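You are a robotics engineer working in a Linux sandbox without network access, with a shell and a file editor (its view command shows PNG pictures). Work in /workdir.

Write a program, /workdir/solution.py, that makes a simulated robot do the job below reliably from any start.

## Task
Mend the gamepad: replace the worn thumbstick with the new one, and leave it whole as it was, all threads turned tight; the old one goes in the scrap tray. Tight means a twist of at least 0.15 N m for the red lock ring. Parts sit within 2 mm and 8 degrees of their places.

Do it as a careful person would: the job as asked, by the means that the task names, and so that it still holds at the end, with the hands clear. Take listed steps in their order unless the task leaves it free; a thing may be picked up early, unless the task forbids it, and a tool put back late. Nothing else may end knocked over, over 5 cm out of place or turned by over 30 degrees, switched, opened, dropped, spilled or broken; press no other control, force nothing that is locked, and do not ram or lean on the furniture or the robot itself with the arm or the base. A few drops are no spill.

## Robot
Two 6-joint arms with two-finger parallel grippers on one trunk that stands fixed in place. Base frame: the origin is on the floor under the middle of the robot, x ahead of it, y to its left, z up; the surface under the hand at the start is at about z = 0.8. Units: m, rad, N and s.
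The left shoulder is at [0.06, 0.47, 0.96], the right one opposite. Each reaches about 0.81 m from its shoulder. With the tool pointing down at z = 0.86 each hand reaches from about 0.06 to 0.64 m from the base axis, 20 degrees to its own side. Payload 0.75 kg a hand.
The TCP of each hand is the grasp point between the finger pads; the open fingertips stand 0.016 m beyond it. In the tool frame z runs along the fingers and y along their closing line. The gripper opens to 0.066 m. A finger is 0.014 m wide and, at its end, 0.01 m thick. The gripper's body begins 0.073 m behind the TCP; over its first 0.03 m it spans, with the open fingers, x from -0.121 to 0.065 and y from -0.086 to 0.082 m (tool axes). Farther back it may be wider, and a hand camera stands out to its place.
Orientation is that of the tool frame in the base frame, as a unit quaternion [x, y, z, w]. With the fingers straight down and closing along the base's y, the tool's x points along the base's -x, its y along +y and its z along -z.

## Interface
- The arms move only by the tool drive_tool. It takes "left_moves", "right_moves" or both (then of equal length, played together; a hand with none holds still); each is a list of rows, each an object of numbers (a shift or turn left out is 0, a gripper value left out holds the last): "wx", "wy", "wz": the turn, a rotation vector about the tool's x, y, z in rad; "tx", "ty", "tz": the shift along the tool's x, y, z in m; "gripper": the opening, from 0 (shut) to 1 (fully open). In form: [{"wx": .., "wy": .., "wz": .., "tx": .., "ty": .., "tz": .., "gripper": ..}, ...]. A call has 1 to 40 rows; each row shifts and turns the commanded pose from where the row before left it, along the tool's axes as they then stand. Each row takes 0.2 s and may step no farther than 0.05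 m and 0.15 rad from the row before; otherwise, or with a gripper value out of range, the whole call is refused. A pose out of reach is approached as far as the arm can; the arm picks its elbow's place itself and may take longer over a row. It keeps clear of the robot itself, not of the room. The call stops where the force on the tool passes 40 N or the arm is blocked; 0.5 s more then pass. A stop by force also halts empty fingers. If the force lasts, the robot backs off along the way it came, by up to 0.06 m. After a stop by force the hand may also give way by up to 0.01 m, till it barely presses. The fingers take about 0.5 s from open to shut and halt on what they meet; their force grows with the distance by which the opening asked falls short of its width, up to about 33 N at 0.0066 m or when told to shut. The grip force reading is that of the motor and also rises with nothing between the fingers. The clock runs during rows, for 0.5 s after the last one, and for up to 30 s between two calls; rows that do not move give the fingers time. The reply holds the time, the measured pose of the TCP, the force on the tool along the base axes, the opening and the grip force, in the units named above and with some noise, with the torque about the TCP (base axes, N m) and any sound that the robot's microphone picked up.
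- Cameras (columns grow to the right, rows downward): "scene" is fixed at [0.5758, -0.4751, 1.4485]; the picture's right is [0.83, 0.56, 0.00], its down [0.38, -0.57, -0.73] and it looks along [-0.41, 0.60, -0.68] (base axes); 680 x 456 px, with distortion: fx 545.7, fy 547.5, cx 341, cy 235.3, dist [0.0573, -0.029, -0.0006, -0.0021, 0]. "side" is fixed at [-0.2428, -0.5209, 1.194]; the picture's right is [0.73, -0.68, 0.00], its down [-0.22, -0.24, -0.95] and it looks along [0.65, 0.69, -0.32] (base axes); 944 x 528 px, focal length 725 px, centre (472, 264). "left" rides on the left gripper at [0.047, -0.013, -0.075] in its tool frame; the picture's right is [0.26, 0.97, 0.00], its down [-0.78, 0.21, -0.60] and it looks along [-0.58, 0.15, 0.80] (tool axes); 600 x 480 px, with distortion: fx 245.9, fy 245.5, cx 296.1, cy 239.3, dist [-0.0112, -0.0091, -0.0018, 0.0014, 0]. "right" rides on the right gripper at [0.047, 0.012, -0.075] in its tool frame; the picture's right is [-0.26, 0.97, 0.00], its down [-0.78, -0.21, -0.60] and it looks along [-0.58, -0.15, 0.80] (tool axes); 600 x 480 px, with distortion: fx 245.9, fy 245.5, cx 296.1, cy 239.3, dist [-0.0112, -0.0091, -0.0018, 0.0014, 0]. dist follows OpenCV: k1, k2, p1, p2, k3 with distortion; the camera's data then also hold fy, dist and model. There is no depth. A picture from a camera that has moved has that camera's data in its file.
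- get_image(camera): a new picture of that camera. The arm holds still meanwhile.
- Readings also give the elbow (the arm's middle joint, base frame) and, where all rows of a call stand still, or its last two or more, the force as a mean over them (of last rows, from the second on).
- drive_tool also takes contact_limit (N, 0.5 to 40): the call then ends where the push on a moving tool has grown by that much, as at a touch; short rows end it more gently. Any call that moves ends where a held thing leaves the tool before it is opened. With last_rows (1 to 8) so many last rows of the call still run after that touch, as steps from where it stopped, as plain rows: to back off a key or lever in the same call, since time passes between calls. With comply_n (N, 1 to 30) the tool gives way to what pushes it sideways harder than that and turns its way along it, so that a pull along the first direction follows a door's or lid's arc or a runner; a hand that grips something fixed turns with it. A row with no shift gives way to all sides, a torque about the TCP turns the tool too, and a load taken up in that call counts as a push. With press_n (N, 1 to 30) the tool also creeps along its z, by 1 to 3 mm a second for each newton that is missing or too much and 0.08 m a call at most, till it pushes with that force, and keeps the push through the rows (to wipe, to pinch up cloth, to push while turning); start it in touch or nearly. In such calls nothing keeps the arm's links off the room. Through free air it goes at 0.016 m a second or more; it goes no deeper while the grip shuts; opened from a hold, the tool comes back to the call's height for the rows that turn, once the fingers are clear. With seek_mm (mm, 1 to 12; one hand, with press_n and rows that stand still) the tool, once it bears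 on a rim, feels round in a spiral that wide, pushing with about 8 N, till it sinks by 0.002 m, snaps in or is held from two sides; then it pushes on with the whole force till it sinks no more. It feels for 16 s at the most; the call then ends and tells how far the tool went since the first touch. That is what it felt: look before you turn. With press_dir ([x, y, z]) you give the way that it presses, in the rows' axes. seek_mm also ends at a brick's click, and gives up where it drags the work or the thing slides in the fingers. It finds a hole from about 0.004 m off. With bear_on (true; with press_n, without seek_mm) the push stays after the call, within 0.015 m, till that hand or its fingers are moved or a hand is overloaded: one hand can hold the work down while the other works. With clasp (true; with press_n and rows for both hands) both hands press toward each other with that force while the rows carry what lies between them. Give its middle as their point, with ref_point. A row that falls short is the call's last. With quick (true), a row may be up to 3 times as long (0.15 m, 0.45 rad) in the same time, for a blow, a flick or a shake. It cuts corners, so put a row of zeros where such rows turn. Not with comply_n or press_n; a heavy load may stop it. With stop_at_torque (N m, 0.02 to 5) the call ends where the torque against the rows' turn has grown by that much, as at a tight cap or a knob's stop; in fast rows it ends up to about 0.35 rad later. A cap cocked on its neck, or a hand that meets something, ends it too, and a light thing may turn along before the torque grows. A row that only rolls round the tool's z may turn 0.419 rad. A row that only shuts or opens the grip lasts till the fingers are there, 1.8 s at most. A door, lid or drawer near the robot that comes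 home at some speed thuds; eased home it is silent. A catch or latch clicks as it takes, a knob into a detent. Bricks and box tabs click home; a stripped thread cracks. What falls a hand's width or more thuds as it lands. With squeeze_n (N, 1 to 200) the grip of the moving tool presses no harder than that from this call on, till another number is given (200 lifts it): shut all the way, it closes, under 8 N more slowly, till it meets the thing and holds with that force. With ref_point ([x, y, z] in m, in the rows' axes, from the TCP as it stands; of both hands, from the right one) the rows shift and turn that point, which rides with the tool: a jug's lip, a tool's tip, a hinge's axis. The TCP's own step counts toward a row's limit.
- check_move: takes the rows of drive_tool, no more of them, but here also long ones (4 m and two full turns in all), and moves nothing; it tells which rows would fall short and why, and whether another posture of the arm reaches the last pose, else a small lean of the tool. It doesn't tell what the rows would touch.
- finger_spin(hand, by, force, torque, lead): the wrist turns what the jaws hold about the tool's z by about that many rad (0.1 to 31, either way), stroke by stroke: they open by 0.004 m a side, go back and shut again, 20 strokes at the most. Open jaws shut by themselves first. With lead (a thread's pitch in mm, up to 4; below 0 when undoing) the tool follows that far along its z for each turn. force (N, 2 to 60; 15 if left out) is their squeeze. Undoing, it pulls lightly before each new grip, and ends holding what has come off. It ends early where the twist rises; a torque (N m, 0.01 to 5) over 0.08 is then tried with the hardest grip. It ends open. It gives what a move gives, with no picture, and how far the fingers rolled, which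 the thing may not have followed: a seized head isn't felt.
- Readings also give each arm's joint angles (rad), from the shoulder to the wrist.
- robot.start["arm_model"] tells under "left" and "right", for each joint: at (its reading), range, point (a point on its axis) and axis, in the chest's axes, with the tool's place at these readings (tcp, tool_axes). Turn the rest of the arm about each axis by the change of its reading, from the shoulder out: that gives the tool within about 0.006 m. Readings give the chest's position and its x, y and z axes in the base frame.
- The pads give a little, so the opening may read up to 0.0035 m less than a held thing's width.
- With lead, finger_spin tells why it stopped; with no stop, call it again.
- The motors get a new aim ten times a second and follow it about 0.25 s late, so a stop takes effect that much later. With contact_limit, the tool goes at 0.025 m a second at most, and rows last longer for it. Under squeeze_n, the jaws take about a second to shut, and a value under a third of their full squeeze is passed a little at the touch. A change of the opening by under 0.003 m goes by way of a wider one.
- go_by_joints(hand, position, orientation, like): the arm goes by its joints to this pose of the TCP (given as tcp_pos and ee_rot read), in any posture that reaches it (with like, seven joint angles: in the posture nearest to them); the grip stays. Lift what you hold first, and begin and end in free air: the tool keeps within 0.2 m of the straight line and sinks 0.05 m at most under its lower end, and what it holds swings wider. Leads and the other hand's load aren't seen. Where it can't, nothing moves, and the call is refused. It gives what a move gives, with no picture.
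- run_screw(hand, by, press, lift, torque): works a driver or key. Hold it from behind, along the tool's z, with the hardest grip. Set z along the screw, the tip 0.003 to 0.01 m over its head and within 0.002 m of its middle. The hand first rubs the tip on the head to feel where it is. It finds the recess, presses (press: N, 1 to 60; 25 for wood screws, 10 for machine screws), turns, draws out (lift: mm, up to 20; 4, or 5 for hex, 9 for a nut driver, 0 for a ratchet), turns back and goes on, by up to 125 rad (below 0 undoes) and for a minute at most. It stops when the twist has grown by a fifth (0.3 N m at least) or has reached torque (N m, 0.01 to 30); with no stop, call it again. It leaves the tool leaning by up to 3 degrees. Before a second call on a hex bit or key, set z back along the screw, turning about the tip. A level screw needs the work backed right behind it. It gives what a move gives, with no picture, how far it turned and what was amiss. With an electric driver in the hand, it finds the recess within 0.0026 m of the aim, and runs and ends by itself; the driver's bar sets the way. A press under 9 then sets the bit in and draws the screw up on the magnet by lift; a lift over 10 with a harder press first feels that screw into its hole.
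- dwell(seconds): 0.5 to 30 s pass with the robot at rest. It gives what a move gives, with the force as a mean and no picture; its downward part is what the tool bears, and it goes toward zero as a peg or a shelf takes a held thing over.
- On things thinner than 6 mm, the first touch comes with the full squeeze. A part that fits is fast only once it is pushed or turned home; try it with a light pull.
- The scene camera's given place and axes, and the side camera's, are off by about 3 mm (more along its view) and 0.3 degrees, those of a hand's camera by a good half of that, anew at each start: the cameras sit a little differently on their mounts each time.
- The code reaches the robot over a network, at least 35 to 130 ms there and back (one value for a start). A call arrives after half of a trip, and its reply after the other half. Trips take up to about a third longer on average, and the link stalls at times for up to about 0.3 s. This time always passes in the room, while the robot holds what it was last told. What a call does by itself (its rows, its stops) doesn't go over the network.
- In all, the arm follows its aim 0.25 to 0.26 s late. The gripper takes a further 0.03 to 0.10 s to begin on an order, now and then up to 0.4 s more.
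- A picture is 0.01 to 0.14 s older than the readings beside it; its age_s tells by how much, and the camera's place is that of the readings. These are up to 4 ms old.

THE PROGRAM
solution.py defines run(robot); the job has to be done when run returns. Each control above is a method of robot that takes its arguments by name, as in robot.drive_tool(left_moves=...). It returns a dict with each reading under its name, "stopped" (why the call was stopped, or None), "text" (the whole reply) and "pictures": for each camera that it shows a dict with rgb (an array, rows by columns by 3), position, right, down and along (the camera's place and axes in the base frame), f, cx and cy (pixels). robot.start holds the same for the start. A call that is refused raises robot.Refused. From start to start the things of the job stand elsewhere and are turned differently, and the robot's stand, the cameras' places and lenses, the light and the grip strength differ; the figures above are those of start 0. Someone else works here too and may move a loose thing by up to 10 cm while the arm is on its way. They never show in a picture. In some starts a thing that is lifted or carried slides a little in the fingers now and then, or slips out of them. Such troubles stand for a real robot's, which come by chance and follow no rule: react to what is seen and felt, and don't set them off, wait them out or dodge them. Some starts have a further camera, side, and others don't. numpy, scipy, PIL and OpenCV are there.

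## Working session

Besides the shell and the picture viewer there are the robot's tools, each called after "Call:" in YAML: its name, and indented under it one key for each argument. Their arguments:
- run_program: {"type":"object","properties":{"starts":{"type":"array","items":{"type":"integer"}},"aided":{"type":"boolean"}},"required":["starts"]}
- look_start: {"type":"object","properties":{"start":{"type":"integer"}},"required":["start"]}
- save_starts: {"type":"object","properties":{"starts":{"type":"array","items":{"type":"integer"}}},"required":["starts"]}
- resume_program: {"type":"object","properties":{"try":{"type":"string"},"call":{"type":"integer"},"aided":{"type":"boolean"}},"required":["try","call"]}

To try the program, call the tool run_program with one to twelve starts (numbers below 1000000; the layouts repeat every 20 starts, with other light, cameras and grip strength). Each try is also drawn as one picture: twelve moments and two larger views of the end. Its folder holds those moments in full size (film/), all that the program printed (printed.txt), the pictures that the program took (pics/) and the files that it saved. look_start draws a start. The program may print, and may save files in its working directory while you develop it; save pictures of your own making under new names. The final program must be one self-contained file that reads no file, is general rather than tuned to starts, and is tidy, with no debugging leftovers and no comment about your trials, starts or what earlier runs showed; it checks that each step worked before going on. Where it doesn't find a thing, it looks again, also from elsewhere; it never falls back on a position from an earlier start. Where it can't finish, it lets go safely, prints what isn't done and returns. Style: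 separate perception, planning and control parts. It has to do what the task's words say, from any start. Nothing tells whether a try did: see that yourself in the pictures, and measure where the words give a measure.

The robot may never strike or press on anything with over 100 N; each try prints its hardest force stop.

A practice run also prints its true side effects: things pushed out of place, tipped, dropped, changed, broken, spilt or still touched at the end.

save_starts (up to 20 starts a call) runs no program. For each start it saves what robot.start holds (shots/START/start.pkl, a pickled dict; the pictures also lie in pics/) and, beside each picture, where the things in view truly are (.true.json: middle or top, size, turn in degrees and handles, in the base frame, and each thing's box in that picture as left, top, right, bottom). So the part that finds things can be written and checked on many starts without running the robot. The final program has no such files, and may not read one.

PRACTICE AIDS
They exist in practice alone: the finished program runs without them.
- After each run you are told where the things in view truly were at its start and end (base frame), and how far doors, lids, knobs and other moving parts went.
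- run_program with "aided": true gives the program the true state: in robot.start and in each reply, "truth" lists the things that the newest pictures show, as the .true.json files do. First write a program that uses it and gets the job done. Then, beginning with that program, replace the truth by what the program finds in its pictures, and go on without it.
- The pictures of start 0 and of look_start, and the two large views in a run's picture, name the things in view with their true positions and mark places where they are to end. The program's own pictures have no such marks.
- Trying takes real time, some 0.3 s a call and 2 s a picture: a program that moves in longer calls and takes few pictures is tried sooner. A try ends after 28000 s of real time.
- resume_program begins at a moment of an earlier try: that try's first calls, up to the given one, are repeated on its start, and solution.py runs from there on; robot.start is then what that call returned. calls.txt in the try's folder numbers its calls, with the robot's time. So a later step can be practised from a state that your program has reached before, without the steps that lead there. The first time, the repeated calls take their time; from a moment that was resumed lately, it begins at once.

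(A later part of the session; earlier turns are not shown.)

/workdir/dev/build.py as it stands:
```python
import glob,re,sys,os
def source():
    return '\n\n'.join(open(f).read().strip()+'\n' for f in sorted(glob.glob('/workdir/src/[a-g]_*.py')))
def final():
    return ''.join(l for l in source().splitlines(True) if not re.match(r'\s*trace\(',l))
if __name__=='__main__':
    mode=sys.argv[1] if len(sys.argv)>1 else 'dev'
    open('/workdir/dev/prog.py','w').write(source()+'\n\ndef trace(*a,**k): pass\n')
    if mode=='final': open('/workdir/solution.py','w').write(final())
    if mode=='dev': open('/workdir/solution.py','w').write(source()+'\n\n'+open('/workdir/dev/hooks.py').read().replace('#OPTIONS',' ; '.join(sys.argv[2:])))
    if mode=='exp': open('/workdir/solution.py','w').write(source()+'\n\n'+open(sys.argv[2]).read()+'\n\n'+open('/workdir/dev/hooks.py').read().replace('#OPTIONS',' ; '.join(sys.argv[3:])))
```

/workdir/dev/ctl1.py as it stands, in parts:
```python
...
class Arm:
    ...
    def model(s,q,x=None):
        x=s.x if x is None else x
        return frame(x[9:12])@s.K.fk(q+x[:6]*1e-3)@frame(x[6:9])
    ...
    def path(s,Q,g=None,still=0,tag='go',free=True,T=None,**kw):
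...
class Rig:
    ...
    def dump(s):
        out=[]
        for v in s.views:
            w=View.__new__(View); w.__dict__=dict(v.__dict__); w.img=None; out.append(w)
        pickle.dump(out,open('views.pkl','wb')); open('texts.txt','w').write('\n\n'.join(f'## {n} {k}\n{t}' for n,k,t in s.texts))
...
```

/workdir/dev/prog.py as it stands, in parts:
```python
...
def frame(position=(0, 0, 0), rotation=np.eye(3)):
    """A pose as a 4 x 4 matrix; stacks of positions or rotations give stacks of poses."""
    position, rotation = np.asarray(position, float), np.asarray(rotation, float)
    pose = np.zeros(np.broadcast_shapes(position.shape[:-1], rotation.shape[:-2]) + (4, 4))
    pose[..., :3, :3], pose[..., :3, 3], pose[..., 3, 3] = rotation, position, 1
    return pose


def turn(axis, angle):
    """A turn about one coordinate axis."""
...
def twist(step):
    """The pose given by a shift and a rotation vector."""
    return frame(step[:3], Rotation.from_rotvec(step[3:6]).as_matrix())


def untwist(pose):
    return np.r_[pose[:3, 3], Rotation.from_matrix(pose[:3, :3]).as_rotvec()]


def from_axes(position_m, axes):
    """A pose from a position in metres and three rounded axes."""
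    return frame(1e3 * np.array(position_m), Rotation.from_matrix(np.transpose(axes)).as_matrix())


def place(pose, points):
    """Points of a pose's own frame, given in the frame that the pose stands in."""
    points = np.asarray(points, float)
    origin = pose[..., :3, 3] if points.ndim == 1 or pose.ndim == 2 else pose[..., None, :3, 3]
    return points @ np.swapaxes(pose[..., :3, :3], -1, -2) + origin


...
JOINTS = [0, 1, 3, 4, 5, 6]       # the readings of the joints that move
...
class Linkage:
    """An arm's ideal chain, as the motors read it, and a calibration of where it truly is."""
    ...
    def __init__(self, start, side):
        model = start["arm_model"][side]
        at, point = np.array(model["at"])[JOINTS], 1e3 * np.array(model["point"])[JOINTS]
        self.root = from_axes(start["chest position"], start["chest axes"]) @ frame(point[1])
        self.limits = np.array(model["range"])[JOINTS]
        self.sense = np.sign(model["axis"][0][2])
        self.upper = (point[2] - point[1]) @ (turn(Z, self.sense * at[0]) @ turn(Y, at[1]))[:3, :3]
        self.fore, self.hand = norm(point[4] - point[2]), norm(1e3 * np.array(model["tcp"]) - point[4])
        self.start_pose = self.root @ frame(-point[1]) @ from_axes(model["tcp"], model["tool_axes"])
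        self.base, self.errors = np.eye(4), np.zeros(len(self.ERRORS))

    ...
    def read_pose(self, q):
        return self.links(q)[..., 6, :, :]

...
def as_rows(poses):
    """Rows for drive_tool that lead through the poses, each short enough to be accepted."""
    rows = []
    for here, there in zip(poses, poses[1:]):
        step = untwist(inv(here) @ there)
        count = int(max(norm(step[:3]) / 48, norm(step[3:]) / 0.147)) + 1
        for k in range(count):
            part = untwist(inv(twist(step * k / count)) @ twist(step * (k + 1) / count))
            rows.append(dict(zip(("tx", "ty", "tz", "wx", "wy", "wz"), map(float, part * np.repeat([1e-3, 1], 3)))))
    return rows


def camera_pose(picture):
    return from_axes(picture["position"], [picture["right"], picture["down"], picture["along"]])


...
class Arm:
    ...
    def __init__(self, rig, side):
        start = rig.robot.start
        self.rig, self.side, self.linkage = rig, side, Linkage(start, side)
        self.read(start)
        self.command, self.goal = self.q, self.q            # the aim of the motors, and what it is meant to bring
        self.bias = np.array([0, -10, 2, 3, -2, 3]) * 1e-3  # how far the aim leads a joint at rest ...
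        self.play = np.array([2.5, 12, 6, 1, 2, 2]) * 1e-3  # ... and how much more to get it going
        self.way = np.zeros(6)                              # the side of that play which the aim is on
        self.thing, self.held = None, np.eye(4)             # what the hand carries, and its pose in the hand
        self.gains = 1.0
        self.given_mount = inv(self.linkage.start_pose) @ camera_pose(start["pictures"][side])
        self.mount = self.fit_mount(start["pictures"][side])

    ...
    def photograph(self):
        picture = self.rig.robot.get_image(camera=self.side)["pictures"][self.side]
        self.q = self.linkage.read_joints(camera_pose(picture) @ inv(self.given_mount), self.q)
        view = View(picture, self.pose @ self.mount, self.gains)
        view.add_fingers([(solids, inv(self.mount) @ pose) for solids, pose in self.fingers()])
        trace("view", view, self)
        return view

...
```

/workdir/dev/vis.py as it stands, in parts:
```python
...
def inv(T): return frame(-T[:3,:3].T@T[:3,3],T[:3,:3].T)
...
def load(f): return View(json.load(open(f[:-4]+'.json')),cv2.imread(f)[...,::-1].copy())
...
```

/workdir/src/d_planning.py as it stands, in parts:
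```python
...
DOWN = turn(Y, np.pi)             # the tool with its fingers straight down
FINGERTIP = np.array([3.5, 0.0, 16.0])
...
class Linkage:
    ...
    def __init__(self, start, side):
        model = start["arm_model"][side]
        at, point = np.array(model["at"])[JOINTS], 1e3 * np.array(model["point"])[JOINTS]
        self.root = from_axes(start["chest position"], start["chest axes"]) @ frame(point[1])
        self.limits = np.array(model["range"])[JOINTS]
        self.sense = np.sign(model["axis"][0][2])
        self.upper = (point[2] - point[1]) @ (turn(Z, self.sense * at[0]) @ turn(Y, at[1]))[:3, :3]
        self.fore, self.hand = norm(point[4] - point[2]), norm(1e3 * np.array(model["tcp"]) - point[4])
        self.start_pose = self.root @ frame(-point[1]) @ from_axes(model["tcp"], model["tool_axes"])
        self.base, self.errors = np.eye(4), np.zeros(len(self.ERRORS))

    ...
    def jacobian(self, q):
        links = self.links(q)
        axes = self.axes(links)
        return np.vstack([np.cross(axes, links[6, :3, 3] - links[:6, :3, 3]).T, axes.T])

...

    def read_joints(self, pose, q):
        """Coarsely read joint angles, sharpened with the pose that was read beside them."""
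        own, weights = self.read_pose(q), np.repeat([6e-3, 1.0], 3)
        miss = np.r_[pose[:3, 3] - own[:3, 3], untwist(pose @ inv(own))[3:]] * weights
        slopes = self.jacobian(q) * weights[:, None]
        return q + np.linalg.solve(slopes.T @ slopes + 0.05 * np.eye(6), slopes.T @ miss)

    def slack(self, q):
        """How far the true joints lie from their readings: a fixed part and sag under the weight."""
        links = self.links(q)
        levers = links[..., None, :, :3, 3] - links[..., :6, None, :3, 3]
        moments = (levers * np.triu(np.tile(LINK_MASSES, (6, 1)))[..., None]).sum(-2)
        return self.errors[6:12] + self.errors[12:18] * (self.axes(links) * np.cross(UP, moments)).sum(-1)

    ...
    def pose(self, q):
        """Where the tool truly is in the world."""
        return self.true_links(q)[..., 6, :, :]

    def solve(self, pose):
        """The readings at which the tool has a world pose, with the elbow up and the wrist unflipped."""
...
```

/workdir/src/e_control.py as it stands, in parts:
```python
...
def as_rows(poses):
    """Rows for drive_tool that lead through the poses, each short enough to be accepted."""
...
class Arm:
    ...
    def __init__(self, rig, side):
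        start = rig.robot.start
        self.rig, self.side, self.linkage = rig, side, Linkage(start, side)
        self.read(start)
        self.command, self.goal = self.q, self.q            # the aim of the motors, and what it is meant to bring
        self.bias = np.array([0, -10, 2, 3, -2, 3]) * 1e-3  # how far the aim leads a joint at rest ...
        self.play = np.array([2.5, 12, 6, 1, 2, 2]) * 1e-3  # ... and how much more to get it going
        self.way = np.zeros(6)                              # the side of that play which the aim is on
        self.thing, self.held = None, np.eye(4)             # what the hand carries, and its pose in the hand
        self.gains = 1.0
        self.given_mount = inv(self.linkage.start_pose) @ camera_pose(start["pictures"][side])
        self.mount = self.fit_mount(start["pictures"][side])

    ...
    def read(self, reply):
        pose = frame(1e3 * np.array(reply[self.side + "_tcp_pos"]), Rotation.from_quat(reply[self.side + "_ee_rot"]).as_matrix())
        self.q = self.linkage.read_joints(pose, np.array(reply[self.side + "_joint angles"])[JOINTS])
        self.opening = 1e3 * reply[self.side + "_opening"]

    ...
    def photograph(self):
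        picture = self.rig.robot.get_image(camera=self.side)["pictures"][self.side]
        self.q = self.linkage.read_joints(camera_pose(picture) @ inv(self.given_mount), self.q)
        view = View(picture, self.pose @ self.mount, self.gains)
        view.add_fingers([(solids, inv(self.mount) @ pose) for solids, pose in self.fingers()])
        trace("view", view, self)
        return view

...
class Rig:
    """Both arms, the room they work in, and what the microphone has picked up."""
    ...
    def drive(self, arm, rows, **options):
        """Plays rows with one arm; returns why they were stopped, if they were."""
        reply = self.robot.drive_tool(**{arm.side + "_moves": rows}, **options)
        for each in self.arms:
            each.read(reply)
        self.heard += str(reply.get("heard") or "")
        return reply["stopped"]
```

```bash
cd /workdir; cat > dev/w2.py <<'E'
from dv import *
np.set_printoptions(precision=1, suppress=True, linewidth=190)
r=sys.argv[1]
out=pickle.load(open(f'/workdir/runs/{r}/exp.pkl','rb')); log=pickle.load(open(f'/workdir/runs/{r}/log.pkl','rb'))
L=Linkage(log[0][2],'left')
print(log[5][2]['text'])
for (tag,t,c,q),(n,kw,rep) in zip(out,log[1:]):
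    raw=np.array(rep['left_joint angles'])[JOINTS]
    P=frame(1e3*np.array(rep['left_tcp_pos']),Rotation.from_quat(rep['left_ee_rot']).as_matrix()); C=L.read_pose(c[-1]); R=L.read_pose(raw)
    if tag!='out': print(f'{tag:4}',f'{t:6.1f}',(raw-c[-1])*1e3,'pos',P[:3,3]-C[:3,3],'rot',untwist(P@inv(C))[3:]*1e3,'raw-pose',R[:3,3]-P[:3,3],untwist(R@inv(P))[3:]*1e3)
E
cd dev; python w2.py 027_start0 | head -70
```

```text
t: 10.7
left_tcp_pos: [0.3599, 0.1219, 0.8951]
left_ee_rot: [0.708, -0.706, -0.015, -0.001]
left_ft_force: [0.6, -1.0, -2.6]
left_mean force: [0.92, -1.56, -3.46]
left_torque: [0.07, 0.16, 0.07]
left_opening: 0.0663
left_finger_force: 0.1
left_joint angles: [0.859, 0.457, 0.0, 1.484, 0.0, 1.23, 2.433]
left_elbow: [0.1808, 0.3304, 1.2027]
right_tcp_pos: [0.2792, -0.0714, 1.0484]
right_ee_rot: [0.001, 1.0, -0.007, -0.004]
right_ft_force: [1.0, 0.8, 0.3]
right_mean force: [0.19, 0.71, 0.32]
right_torque: [-0.02, 0.03, 0.02]
right_opening: 0.0661
right_finger_force: 0.1
right_joint angles: [1.068, 0.353, 0.0, 1.127, 0.002, 1.679, 1.068]
right_elbow: [0.136, -0.3306, 1.2205]
chest position: [-0.0001, -0.0001, 0.9601]
chest axes: [[1.0, 0.0, 0.0], [0.0, 1.0, 0.0], [0.0, 0.0, 1.0]]
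in      6.4 [-4.9 -5.2 -6.8  0.  12.5 -8.9] pos [2.3 1.9 4.2] rot [-0.  -0.  -1.4] raw-pose [-0.7 -0.3  0.2] [ 0.3  0.3 -2.6]
step    8.5 [ 2.1 20.8  5.2  2.   6.5  5.1] pos [ -3.8   2.7 -11.4] rot [25.5 22.6  2.8] raw-pose [ 0.1 -0.4  0.4] [-2.1 -0.1  0.9]
w       9.6 [ 2.1 20.8  3.2  0.   6.5  5.1] pos [ -3.3   2.1 -10.3] rot [24.  21.2  2.8] raw-pose [ 0.3 -0.1 -0.1] [-1.  -1.4  0.2]
w      10.7 [ 2.1 20.8  2.2  0.   6.5  5.1] pos [-3.1  1.9 -9.9] rot [22.6 19.8  2.8] raw-pose [ 0.3 -0.1 -0.3] [-0.3 -0.6  0.2]
w      11.9 [ 2.1 19.8  2.2  0.   6.5  5.1] pos [-2.6  1.9 -9.7] rot [22.6 19.8  2.8] raw-pose [-0.2 -0.1 -0. ] [-1.1 -1.3  0.2]
w      13.5 [ 2.1 19.8  0.2  0.   6.5  5.1] pos [-2.3  1.7 -9.2] rot [19.8 17.   2.8] raw-pose [-0.1 -0.4  0. ] [0.2 0.2 0.2]
w      16.1 [ 2.1 17.8  0.2  0.   6.5  5.1] pos [-2.   1.3 -8.4] rot [18.4 15.6  2.8] raw-pose [-0.3 -0.1  0.2] [0.1 0.4 0.2]
w      20.8 [ 2.1 15.8 -1.8  0.   5.5  5.1] pos [-1.7  1.1 -7.3] rot [17.  14.1  2.8] raw-pose [ 0.  -0.6  0.5] [-2.3 -1.5  0.2]
step   22.8 [ -3.9  -1.2 -13.8  -5.    1.5  -1.9] pos [ 4.7 -1.   4.7] rot [ -7.1 -12.7   2.8] raw-pose [-0.  -0.1 -0.2] [-0.1  0.2 -2.5]
w      23.9 [ -3.9  -1.2 -11.8  -3.    1.5  -1.9] pos [ 4.4 -0.8  4.3] rot [ -5.7 -11.3   2.8] raw-pose [-0.4 -0.1 -0.4] [-1.2  1.6 -1.8]
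w      25.1 [ -3.9  -1.2 -11.8  -3.    1.5  -1.9] pos [ 4.3 -0.5  4.1] rot [ -5.7 -11.3   2.8] raw-pose [-0.3 -0.4 -0.2] [-1.2  1.6 -1.8]
w      26.2 [ -3.9  -1.2 -11.8  -3.    1.5  -1.9] pos [ 4.1 -0.4  3.8] rot [ -5.7 -11.3   2.8] raw-pose [-0.1 -0.5  0.1] [-1.2  1.6 -1.8]
w      27.9 [ -3.9  -0.2 -11.8  -3.    1.5  -1.9] pos [ 4.1 -0.5  3.3] rot [-2.8 -8.5  2.8] raw-pose [-0.1 -0.4  0.2] [-3.3 -0.6 -1.8]
w      30.5 [ -3.9  -0.2 -10.8  -3.    1.5  -1.9] pos [ 3.8 -0.3  2.8] rot [-2.8 -8.5  2.8] raw-pose [-0.  -0.4  0.4] [-2.5  0.  -1.8]
w      35.1 [ -3.9  -0.2 -10.8  -3.    3.5  -1.9] pos [ 3.4 -0.2  2.4] rot [-1.4 -7.1  1.4] raw-pose [ 0.1 -0.2  0.8] [-2.5 -0.1 -0.4]
step   37.1 [ 2.1 22.8  5.2 -2.   1.5  7.1] pos [ -2.6   2.3 -11.7] rot [24.  18.4  2.8] raw-pose [ 0.  -0.2 -0.2] [-0.5 -0.7  1.5]
w      38.3 [ 2.1 20.8  3.2 -2.   1.5  7.1] pos [ -2.3   2.1 -11.2] rot [22.6 17.   2.8] raw-pose [ 0.2 -0.6  0.7] [-2.1 -1.9  1.5]
w      39.4 [ 2.1 20.8  3.2 -2.   1.5  7.1] pos [ -2.2   1.8 -10.7] rot [22.6 17.   2.8] raw-pose [ 0.1 -0.3  0.2] [-2.1 -1.9  1.5]
w      40.5 [ 2.1 20.8  3.2 -2.   1.5  7.1] pos [ -2.    1.6 -10.4] rot [19.8 14.1  2.8] raw-pose [-0.1 -0.1 -0.1] [0.7 1.  1.5]
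w      42.2 [ 2.1 19.8  2.2 -2.   1.5  7.1] pos [-1.9  1.5 -9.6] rot [19.8 14.1  2.8] raw-pose [ 0.1 -0.2 -0.1] [-0.8 -0.3  1.5]
w      44.8 [ 2.1 19.8  2.2 -3.   1.5  5.1] pos [-1.5  1.4 -9.2] rot [18.4 12.7  2.8] raw-pose [-0.2 -0.  -0.5] [ 1.2  0.4 -0.9]
w      49.4 [ 2.1 17.8  0.2 -3.   1.5  5.1] pos [-0.9  1.1 -7.8] rot [15.6  9.9  2.8] raw-pose [-0.3 -0.3 -0.5] [ 1.   0.6 -0.9]
step   51.5 [ -1.9  -1.2 -13.8  -5.    1.5  -1.9] pos [ 3.8 -1.7  4.5] rot [ -7.1 -12.7  -2.8] raw-pose [ 0.2 -0.   0. ] [-0.1  0.3  1.2]
w      52.6 [ -1.9  -0.2 -13.8  -3.    5.5  -1.9] pos [ 3.3 -1.   4. ] rot [-2.8 -8.5  0. ] raw-pose [-0.2 -0.3  0. ] [-1.8  0.7 -1. ]
w      53.8 [ -1.9  -0.2 -13.8  -3.    5.5  -1.9] pos [ 3.2 -1.   3.8] rot [-1.4 -7.1  0. ] raw-pose [-0.1 -0.3  0.2] [-3.2 -0.7 -1. ]
w      54.9 [ -1.9   1.8 -13.8  -3.    6.5  -1.9] pos [ 2.9 -0.7  2.9] rot [-0.  -5.7  0. ] raw-pose [ 0.  -0.4  0.2] [-2.4 -0.1 -1. ]
w      56.5 [ -1.9   1.8 -13.8  -3.    6.5  -1.9] pos [ 2.8 -0.8  2.8] rot [-0.  -5.7  0. ] raw-pose [ 0.1 -0.3  0.3] [-2.4 -0.1 -1. ]
w      59.2 [ -1.9   3.8 -13.8  -3.    8.5  -1.9] pos [ 2.7 -0.8  2.6] rot [-0.  -5.7 -2.8] raw-pose [-0.1  0.1 -0.4] [0.7 2.5 1.8]
w      64.0 [ -1.9   3.8 -13.8  -3.    8.5  -1.9] pos [ 2.7 -0.7  2.1] rot [ 1.4 -4.2 -2.8] raw-pose [-0.1 -0.   0.1] [-0.8  1.1  1.8]
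A      67.8 [ 2.1 10.8 -3.8 -2.   6.5  3.1] pos [-0.7  0.9 -3.4] rot [12.7  7.1  2.8] raw-pose [-0.2 -0.7 -0.5] [-1.4  0.3 -2.5]
w      70.4 [ 2.1  8.8 -4.8 -2.   8.5  3.1] pos [-0.2  0.5 -2.9] rot [11.3  5.7  1.4] raw-pose [-0.7 -0.3  0.2] [-0.7  1.  -1.1]
A      74.3 [ 0.1  6.8 -3.8 -3.   6.5  0.1] pos [ 0.2  1.1 -2.4] rot [9.9 4.2 0. ] raw-pose [-0.1 -0.4  0.4] [-0.9 -0.2 -1. ]
w      76.9 [ 0.1  6.8 -3.8 -2.   5.5  0.1] pos [ 0.3  1.  -2.4] rot [8.5 2.8 0. ] raw-pose [-0.2 -0.5  0.3] [-0.9  1.3 -0.7]
A      80.8 [ 0.1  8.8 -4.8 -2.   1.5  0.1] pos [ 0.7  0.1 -2.4] rot [7.1 1.4 0. ] raw-pose [ 0.  -0.4 -0.3] [-1.8  0.7 -0.7]
w      83.4 [ 0.1  8.8 -3.8 -2.   1.5  0.1] pos [ 0.6  0.3 -2.5] rot [7.1 1.4 0. ] raw-pose [-0.1 -0.3 -0.5] [-1.   1.4 -0.7]
A      87.2 [ 2.1  6.8  2.2  0.   5.5 -1.9] pos [-1.5  1.2 -3.5] rot [ 9.9  7.1 -2.8] raw-pose [-0.6 -0.2 -0.2] [ 1.   2.4 -1.2]
w      89.9 [ 2.1  5.8  0.2  0.   5.5 -1.9] pos [-1.3  1.1 -3.1] rot [ 9.9  7.1 -2.8] raw-pose [-0.4 -0.6  0.4] [-1.3  0.4 -1.2]
B      95.6 [ 2.1  6.8 -6.8 -5.   5.5  3.1] pos [ 0.7 -0.3 -1.6] rot [ 5.7 -0.   1.4] raw-pose [-0.3 -0.2  0.4] [ 1.5 -0.  -2.1]
w      98.3 [ 2.1  6.8 -6.8 -3.   1.5  3.1] pos [ 0.9 -0.8 -1.7] rot [ 4.2 -1.4  2.8] raw-pose [-0.3 -0.5  0.5] [-1.3  0.2 -2.8]
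B     103.9 [ 3.1  6.8 -4.8 -3.   5.5  5.1] pos [-0.5 -0.3 -2. ] rot [9.9 1.4 2.8] raw-pose [-0.1 -0.2  0.2] [-2.4  1.3 -1.8]
w     106.6 [ 3.1  6.8 -4.8 -3.   3.5  5.1] pos [-0.2 -0.5 -1.9] rot [7.1 1.4 2.8] raw-pose [-0.2 -0.3  0.1] [-1.1 -0.  -1.8]
B     112.4 [ 2.1  8.8 -8.8 -3.   5.5  1.1] pos [ 0.8 -0.7 -1.8] rot [ 8.5 -0.  -1.4] raw-pose [-0.4 -0.4  0.2] [-2.5  1.4 -0.6]
w     115.1 [ 2.1  8.8 -6.8 -3.   3.5  1.1] pos [ 0.7 -0.6 -1.9] rot [ 8.5 -0.  -1.4] raw-pose [-0.4 -0.3 -0.2] [-2.5  1.4 -0.6]
B     120.7 [ 0.1  8.8 -4.8  0.   1.5 -1.9] pos [ 0.8 -0.5 -2.3] rot [4.2 1.4 0. ] raw-pose [-0.4 -0.  -0.4] [-0.2  2.1 -2. ]
w     123.4 [ 0.1  6.8 -4.8  0.   1.5 -1.9] pos [ 0.8 -0.5 -2.2] rot [4.2 1.4 0. ] raw-pose [-0.3 -0.1  0.4] [-1.7  0.8 -2. ]
C     128.5 [ 2.1  8.8  3.2 -2.  -7.5  1.1] pos [-1.  -0.3 -5. ] rot [5.7 2.8 0. ] raw-pose [ 0.6 -0.1  0. ] [-1.1 -1.4 -1.7]
w     131.1 [ 2.1  8.8  3.2 -2.  -7.5  1.1] pos [-1.  -0.3 -4.8] rot [5.7 2.8 0. ] raw-pose [ 0.6 -0.1 -0.2] [-1.1 -1.4 -1.7]
C     136.2 [ 3.1  3.8 -6.8 -2.   1.5  1.1] pos [-0.  -1.2 -0.1] rot [ 1.4 -1.4 -1.4] raw-pose [ 0.2 -0.7  0.3] [-1.4 -1.1 -1.3]
w     138.8 [ 3.1  3.8 -6.8 -2.   3.5  1.1] pos [ 0.1 -1.3  0. ] rot [ 1.4 -1.4 -1.4] raw-pose [-0.1 -0.3  0.2] [ 0.1  0.3 -1.3]Exception ignored on flushing sys.stdout:
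BrokenPipeError: [Errno 32] Broken pipe
```

```bash
cd /workdir; cat > dev/w3.py <<'E'
from dv import *
np.set_printoptions(precision=2, suppress=True, linewidth=190)
log=pickle.load(open(f'/workdir/runs/026_start17/log.pkl','rb'))
st=log[0][2]
for n,kw,r in log:
    if n=='get_image':
        print({k:v for k,v in r.items() if k!='pictures'}); print({k:v for k,v in list(r['pictures'].values())[0].items() if k!='rgb'}); break
print(st['arm_model']['left']); print({k:v for k,v in st['pictures']['left'].items() if k!='rgb'})
for side in ('left','right'):
    L=Linkage(st,side); P=frame(1e3*np.array(st[side+'_tcp_pos']),Rotation.from_quat(st[side+'_ee_rot']).as_matrix())
    print(untwist(inv(P)@L.start_pose)*np.repeat([1,1e3],3), untwist(inv(P)@L.read_pose(np.array(st[side+'_joint angles'])[JOINTS]))*np.repeat([1,1e3],3))
    C=camera_pose(st['pictures'][side]); print(untwist(inv(P)@C))
    for (n0,k0,r0),(n,kw,r) in zip(log,log[1:]):
        if n=='get_image' and kw['camera']==side and n0=='drive_tool':
            P2=frame(1e3*np.array(r0[side+'_tcp_pos']),Rotation.from_quat(r0[side+'_ee_rot']).as_matrix())
            print('  ',untwist(inv(P2)@camera_pose(r['pictures'][side])@inv(C)@P)*np.repeat([1,1e3],3))
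E
cd dev; python w3.py | cut -c1-1200
```

```text
{'stopped': None, 'text': 'taken', 'taken': '', 'truth': [{'name': 'new thumbstick', 'centre': [0.415, -0.062, 0.82], 'size': [0.021, 0.021, 0.04], 'yaw': 47.0, 'tilt': 0, 'foot_top_z': [0.8, 0.84]}, {'name': 'red lock ring', 'centre': [0.313, 0.021, 0.835], 'size': [0.045, 0.045, 0.008], 'yaw': -90.0, 'tilt': 0, 'foot_top_z': [0.831, 0.84]}, {'name': 'black oval cover', 'centre': [0.313, -0.005, 0.837], 'size': [0.104, 0.052, 0.011], 'yaw': -90.0, 'tilt': 0, 'foot_top_z': [0.831, 0.843]}, {'name': 'worn thumbstick', 'centre': [0.313, 0.021, 0.836], 'size': [0.021, 0.021, 0.04], 'yaw': -90.0, 'tilt': 0, 'foot_top_z': [0.816, 0.856]}, {'name': 'pad scrap', 'top': [0.282, -0.253, 0.804], 'size': [0.074, 0.069], 'yaw': -90.0}, {'name': 'spare part block', 'centre': [0.275, -0.157, 0.806], 'size': [0.05, 0.05, 0.012], 'yaw': -90.0, 'tilt': 0, 'foot_top_z': [0.8, 0.812]}, {'name': 'white gamepad', 'centre': [0.317, -0.005, 0.826], 'size': [0.166, 0.108, 0.042], 'yaw': -90.0, 'tilt': 0, 'foot_top_z': [0.805, 0.847]}, {'name': 'repair card', 'centre': [0.404, -0.214, 0.85], 'size': [0.18, 0.098, 0.101], 'yaw': -93.0, 'tilt': 0, 'foot_top_z': [0.8, 0.901]}, {'name': 'scrap tray', 'centre':
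{'position': array([ 0.23, -0.17,  1.02]), 'right': array([-0.71,  0.69,  0.11]), 'down': array([0.41, 0.29, 0.86]), 'along': array([ 0.57,  0.66, -0.5 ]), 'f': 245.9, 'cx': 296.1, 'cy': 239.3, 'fy': 245.5, 'dist': array([-0.01, -0.01, -0.  ,  0.  ,  0.  ]), 'model': 'radial', 'age_s': 0.052}
{'at': [0.91368, 0.31992, 0.0, 1.26501, -0.00017, 1.57481, 0.90879], 'range': [[-3.05433, 3.05433], [-1.81514, 1.22173], [0.0, 0.0], [0.03491, 3.10669], [-3.05433, 3.05433], [-1.8326, 2.19911], [-3.05433, 3.05433]], 'point': [[0.06, 0.47, -0.048], [0.06, 0.47, 0.0], [0.06, 0.47, 0.0], [0.1522, 0.3505, 0.266], [0.2743, 0.1922, 0.2632], [0.3354, 0.113, 0.2618], [0.3342, 0.1145, 0.1571]], 'axis': [[0.0, 0.0, -1.0], [0.7918, 0.6108, 0.0], [0.0, 0.0, 0.0], [0.7918, 0.6108, 0.0], [-0.6107, 0.7917, 0.0142], [0.7918, 0.6108, 0.0002], [0.011, -0.0146, 0.9998]], 'slides': [False, False, False, False, False, False, False], 'tcp': [0.3332, 0.1159, 0.0621], 'tool_axes': [[-0.9999, 0.004, 0.0103], [0.0042, 0.9999, 0.0145], [-0.0102, 0.0146, -0.9998]]}
{'position': array([0.29, 0.1 , 1.1 ]), 'right': array([-0.25,  0.97,  0.01]), 'down': array([0.78, 0.19, 0.59]), 'along': array([ 0.57,  0.16, -0.81]), 'f': 245.9, 'cx': 296.1, 'cy': 239.3, 'fy': 245.5, 'dist': array([-0.01, -0.01, -0.  ,  0.  ,  0.  ]), 'model': 'radial', 'age_s': 0.05}
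[ 0.1  -0.3   0.3  -0.55  0.25  0.1 ] [ 0.5  -0.76 -0.08  1.02  0.03  2.01]
[ 47.11 -13.02 -76.22  -0.54  -0.42   1.26]
   [-0.6   0.94 -0.18 -1.07  0.17  1.87]
   [-0.12  0.28  0.05 -1.67 -0.45 -1.71]
   [0.69 0.39 0.34 0.92 3.37 1.84]
   [ 0.84 -0.29  0.12  3.62  3.37 -0.58]
   [ 0.56  0.68  0.05 -0.32  2.37  0.9 ]
   [ 0.74  0.36 -0.16  1.09  2.18 -0.  ]
   [ 0.44  0.74 -0.09 -0.66  1.97 -0.03]
   [ 0.3   0.48 -0.02 -0.71  2.48  1.02]
   [ 0.34  0.91  0.32 -0.59  1.42 -0.21]
   [ 0.48  0.71 -0.17 -0.57  2.24  0.62]
   [ 0.84  0.31 -0.76  2.25  4.96 -0.53]
[-0.1  -0.4   0.3  -0.6  -0.1   0.25] [-0.01 -0.62  0.08 -1.23  0.15 -0.08]
[ 46.85  12.68 -75.43  -0.45  -0.58   1.76]
   [ 0.17 -0.13  0.23 -0.08  1.16 -2.31]
   [ 0.06 -0.21 -0.36  0.24  0.99  0.61]
   [-0.16 -0.04  0.33  0.24  1.25  0.43]
   [ 0.63  0.26  0.12 -0.81 -0.55  3.92]
   [ 0.56  1.   -0.26 -2.12 -0.54 -0.71]
   [ 0.65  0.35 -0.49 -1.8   0.58 -0.24]
   [ 0.61  0.49 -0.48 -0.64 -0.3   0.24]
   [ 0.63  0.12 -0.2  -1.5   0.63 -0.99]
   [ 0.51  0.08 -0.12 -0.62  0.33 -1.19]
   [ 0.13 -0.27 -0.11 -1.24  3.23 -0.  ]
   [ 0.25 -0.73  0.18 -0.24  4.08  1.12]
   [ 0.03 -0.72 -0.02 -0.89  2.59 -0.49]
   [ 0.44  0.49 -0.62  0.3  -0.16 -0.56]
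   [ 0.25 -0.63  0.12 -0.12  2.5   0.67]
   [-0.24 -0.58  0.08  0.85  3.81 -1.44]
   [ 0.06 -0.2  -0.16  0.31  2.16 -0.41]
   [ 0.15 -0.58 -0.1   0.59  4.22  0.28]
   [-0.26 -0.76 -0.72  0.59  1.44  0.18]
```

```bash
cd /workdir; python - <<'E'
import re
p='src/d_planning.py'; s=open(p).read()
old=s[s.index('    def read_joints(self'):s.index('    def slack(self')]
new='''    def read_joints(self, pose, q, trust=1.0):
        """Coarsely read joint angles, sharpened with the pose that was read beside them."""
        own, weights = self.read_pose(q), np.repeat([1e-2, 1.0], 3)
        miss = np.r_[pose[:3, 3] - own[:3, 3], untwist(pose @ inv(own))[3:]] * weights
        slopes = self.jacobian(q) * weights[:, None]
        return q + np.linalg.solve(slopes.T @ slopes + trust * np.eye(6), slopes.T @ miss)

'''
s=s.replace(old,new).replace('''        self.start_pose = self.root @ frame(-point[1]) @ from_axes(model["tcp"], model["tool_axes"])\n''','')
open(p,'w').write(s)
p='src/e_control.py'; s=open(p).read()
s=s.replace('inv(self.linkage.start_pose) @','inv(self.linkage.read_pose(self.q)) @').replace('@ inv(self.given_mount), self.q)','@ inv(self.given_mount), self.q, 0.01)')
open(p,'w').write(s)
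E
cat > dev/exp2.py <<'E'
def run(robot):
    import pickle
    rig=Rig(robot); out=[]
    rng=np.random.default_rng(0)
    arm=rig.left; L=arm.linkage
    leads=np.array([[-2.5,-20,-5,-2,-6,-4],[3,1,13,3,0,1]])*1e-3
    def follow(path,hold,margin,tag,target):
        way=np.zeros(6); before=arm.q; cmds=[arm.command]; q0=arm.q
        for q in path:
            way=np.clip(way+(q-before)/1e-3,-1,1); before=q
            cmds.append(q+leads.mean(0)+way*np.maximum((leads[1]-leads[0])/2-margin,0))
        cmds+=[cmds[-1]]*hold+[path[-1]+leads.mean(0)]
        rig.drive(arm,as_rows(L.read_pose(np.array(cmds)))); arm.command=cmds[-1]
        short=path[-1]-arm.q
        out.append((tag,q0,path[-1],arm.q.copy(),way,cmds[-2],leads.copy(),place(arm.pose,FINGERTIP)-target))
        for k,s in enumerate((-1,1)):
            leads[k]+=0.5*np.clip(short-margin*way*0.5,-0.006,0.006)*(way*s>0.9)
    def line(pose,hold,margin,tag,pace=8):
        here=arm.pose; step=untwist(inv(here)@pose); count=int(max(norm(step[:3])/pace,norm(step[3:])/0.12))+1
        follow(L.solve(np.array([here@twist(step*(k+1)/count) for k in range(count)])),hold,margin,tag,place(pose,FINGERTIP))
    def nudge(pose,hold,margin,tag):
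        J=L.jacobian(arm.q); tip=place(arm.pose,FINGERTIP); J3=J[:3,:3]+np.cross(J[3:,:3].T,tip-arm.pose[:3,3]).T
        follow([arm.q+np.r_[np.linalg.solve(J3,place(pose,FINGERTIP)-tip),0,0,0]],hold,margin,tag,place(pose,FINGERTIP))
    P=frame((363,120,905))@turn(Z,np.pi/2)@DOWN
    line(P,1,0,'in',30)
    for name,hold,margin in (('A',2,0),('B',2,1.5e-3),('C',1,0),('D',3,1e-3)):
        for k in range(7):
            T=frame(rng.normal(size=3)*(8,8,8))@P
            line(T,hold,0,name+'0')
            for j in range(6):
                nudge(T,hold,margin,name)
                if norm(out[-1][-1])<0.3: break
        q=arm.q; arm.read(robot.dwell(seconds=3)); out.append(('w',q,q,arm.q,q*0,q,leads,place(arm.pose,FINGERTIP)-place(T,FINGERTIP)))
    pickle.dump(out,open('exp.pkl','wb'))
E
python dev/build.py exp dev/exp2.py
cat > dev/w4.py <<'E'
from dv import *
np.set_printoptions(precision=1, suppress=True, linewidth=190)
for r in sys.argv[2:]:
    out=pickle.load(open(f'/workdir/runs/{r}/exp.pkl','rb'))
    for tag,q0,g,q,way,c,leads,e in out:
        if sys.argv[1]=='v': print(f'{tag:3}','want',(g-q0)[:5]*1e3,'got',(q-q0)[:5]*1e3,'lead',(c-q)[:3]*1e3,'e',e)
        else: print(('\n'+tag if len(tag)>1 or tag=='w' else ''),f'{norm(e):.1f}',end='')
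    print(leads*1e3)
E
```

```text
(no output)
```

Call:
run_program:
  starts: [4,1]

```text
start 4: the program ran to its end; ended at 263 s after 172 calls; force stops 0; side effects: none; picture: runs/028_start4/film.png
truly, at the start (base frame, m): new thumbstick middle [0.342, -0.071, 0.82], turned -45.0 degrees; red lock ring middle [0.413, 0.071, 0.835], turned -90.0 degrees; black oval cover middle [0.413, 0.045, 0.837], turned -90.0 degrees; worn thumbstick middle [0.413, 0.071, 0.836], turned -90.0 degrees; pad scrap top [0.382, -0.203, 0.804], turned -90.0 degrees; scrap tray middle [0.382, -0.203, 0.811], turned -90.0 degrees; repair card middle [0.504, -0.16, 0.85], turned -90.0 degrees; spare part block middle [0.375, -0.107, 0.806], turned -90.0 degrees; white gamepad middle [0.417, 0.045, 0.826], turned -90.0 degrees; white trackball middle [0.497, 0.199, 0.818], turned -89.0 degrees; blue parts tray middle [0.497, 0.199, 0.808], turned -89.0 degrees; steel parts dish middle [0.65, -0.18, 0.821], turned -90.0 degrees; kitchen scale tare button middle [0.614, 0.285, 0.819], slid to -0.0 (shut 0.0, open 0.002); white battery cell middle [0.729, -0.05, 0.807], turned -90.0 degrees
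truly, at the end (base frame, m): new thumbstick middle [0.342, -0.071, 0.82], turned -45.0 degrees; red lock ring middle [0.413, 0.071, 0.835], turned -90.0 degrees; black oval cover middle [0.413, 0.045, 0.837], turned -90.0 degrees; worn thumbstick middle [0.413, 0.071, 0.836], turned -90.0 degrees; pad scrap top [0.382, -0.203, 0.804], turned -90.0 degrees; white gamepad middle [0.417, 0.045, 0.826], turned -90.0 degrees; white trackball middle [0.497, 0.199, 0.818], turned -89.0 degrees; blue parts tray middle [0.497, 0.199, 0.808], turned -89.0 degrees; scrap tray middle [0.382, -0.203, 0.811], turned -90.0 degrees; spare part block middle [0.375, -0.107, 0.806], turned -90.0 degrees; repair card middle [0.504, -0.16, 0.85], turned -90.0 degrees; kitchen scale tare button middle [0.614, 0.285, 0.819], slid to -0.0 (shut 0.0, open 0.002); steel parts dish middle [0.65, -0.18, 0.821], turned -90.0 degrees; grey resin ball cup middle [0.72, 0.17, 0.806], turned -90.0 degrees; cell tester key middle [0.738, 0.042, 0.818], slid to -0.0 (shut 0.0, open 0.002); top drawer middle [0.488, -0.02, 0.537], slid to 0.0 (shut 0.0, open 0.315)
truly, parts that move: kitchen scale tare button slides from 0 (shut) to 2 (open) mm: -0 at the start, -0 to -0 on the way, -0 at the end; cell tester key slides from 0 (shut) to 2 (open) mm: -0 at the start, -0 to -0 on the way, -0 at the end; top drawer slides from 0 (shut) to 315 (open) mm: 0 at the start, 0 to 0 on the way, 0 at the end
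calls 172 pics 0 real 268 cpu 4 sim 262.6

start 1: the program ran to its end; ended at 296 s after 191 calls; force stops 0; side effects: none; picture: runs/028_start1/film.png
truly, at the start (base frame, m): new thumbstick middle [0.22, -0.003, 0.82], turned -125.0 degrees; red lock ring middle [0.313, 0.121, 0.835], turned -90.0 degrees; black oval cover middle [0.313, 0.095, 0.837], turned -90.0 degrees; worn thumbstick middle [0.313, 0.121, 0.836], turned -90.0 degrees; pad scrap top [0.282, -0.153, 0.804], turned -90.0 degrees; spare part block middle [0.275, -0.057, 0.806], turned -90.0 degrees; repair card middle [0.404, -0.109, 0.85], turned -84.0 degrees; scrap tray middle [0.282, -0.153, 0.811], turned -90.0 degrees; white gamepad middle [0.317, 0.095, 0.826], turned -90.0 degrees; white trackball middle [0.333, 0.306, 0.818], turned -95.0 degrees; blue parts tray middle [0.333, 0.306, 0.808], turned -95.0 degrees; kitchen scale tare button middle [0.514, 0.335, 0.819], slid to -0.0 (shut 0.0, open 0.002); steel parts dish middle [0.55, -0.13, 0.821], turned -90.0 degrees; grey resin ball cup middle [0.62, 0.22, 0.806], turned -90.0 degrees; cell tester key middle [0.638, 0.092, 0.818], slid to -0.0 (shut 0.0, open 0.002); white battery cell middle [0.629, 0.0, 0.807], turned -90.0 degrees
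truly, at the end (base frame, m): new thumbstick middle [0.22, -0.003, 0.82], turned -125.0 degrees; red lock ring middle [0.313, 0.121, 0.835], turned -90.0 degrees; black oval cover middle [0.313, 0.095, 0.837], turned -90.0 degrees; worn thumbstick middle [0.313, 0.121, 0.836], turned -90.0 degrees; pad scrap top [0.282, -0.153, 0.804], turned -90.0 degrees; white gamepad middle [0.317, 0.095, 0.826], turned -90.0 degrees; white trackball middle [0.333, 0.306, 0.818], turned -95.0 degrees; blue parts tray middle [0.333, 0.306, 0.808], turned -95.0 degrees; spare part block middle [0.275, -0.057, 0.806], turned -90.0 degrees; repair card middle [0.404, -0.109, 0.85], turned -84.0 degrees; scrap tray middle [0.282, -0.153, 0.811], turned -90.0 degrees; kitchen scale tare button middle [0.514, 0.335, 0.819], slid to -0.0 (shut 0.0, open 0.002); cell tester key middle [0.638, 0.092, 0.818], slid to -0.0 (shut 0.0, open 0.002); grey resin ball cup middle [0.62, 0.22, 0.806], turned -90.0 degrees; white battery cell middle [0.629, 0.0, 0.807], turned -90.0 degrees; cell tester middle [0.66, 0.12, 0.814], turned -90.0 degrees
truly, parts that move: kitchen scale tare button slides from 0 (shut) to 2 (open) mm: -0 at the start, -0 to -0 on the way, -0 at the end; cell tester key slides from 0 (shut) to 2 (open) mm: -0 at the start, -0 to -0 on the way, -0 at the end; sprung contact slides from 0 (shut) to 5 (open) mm: -0 at the start, -0 to -0 on the way, -0 at the end
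calls 191 pics 0 real 303 cpu 5 sim 295.5
```

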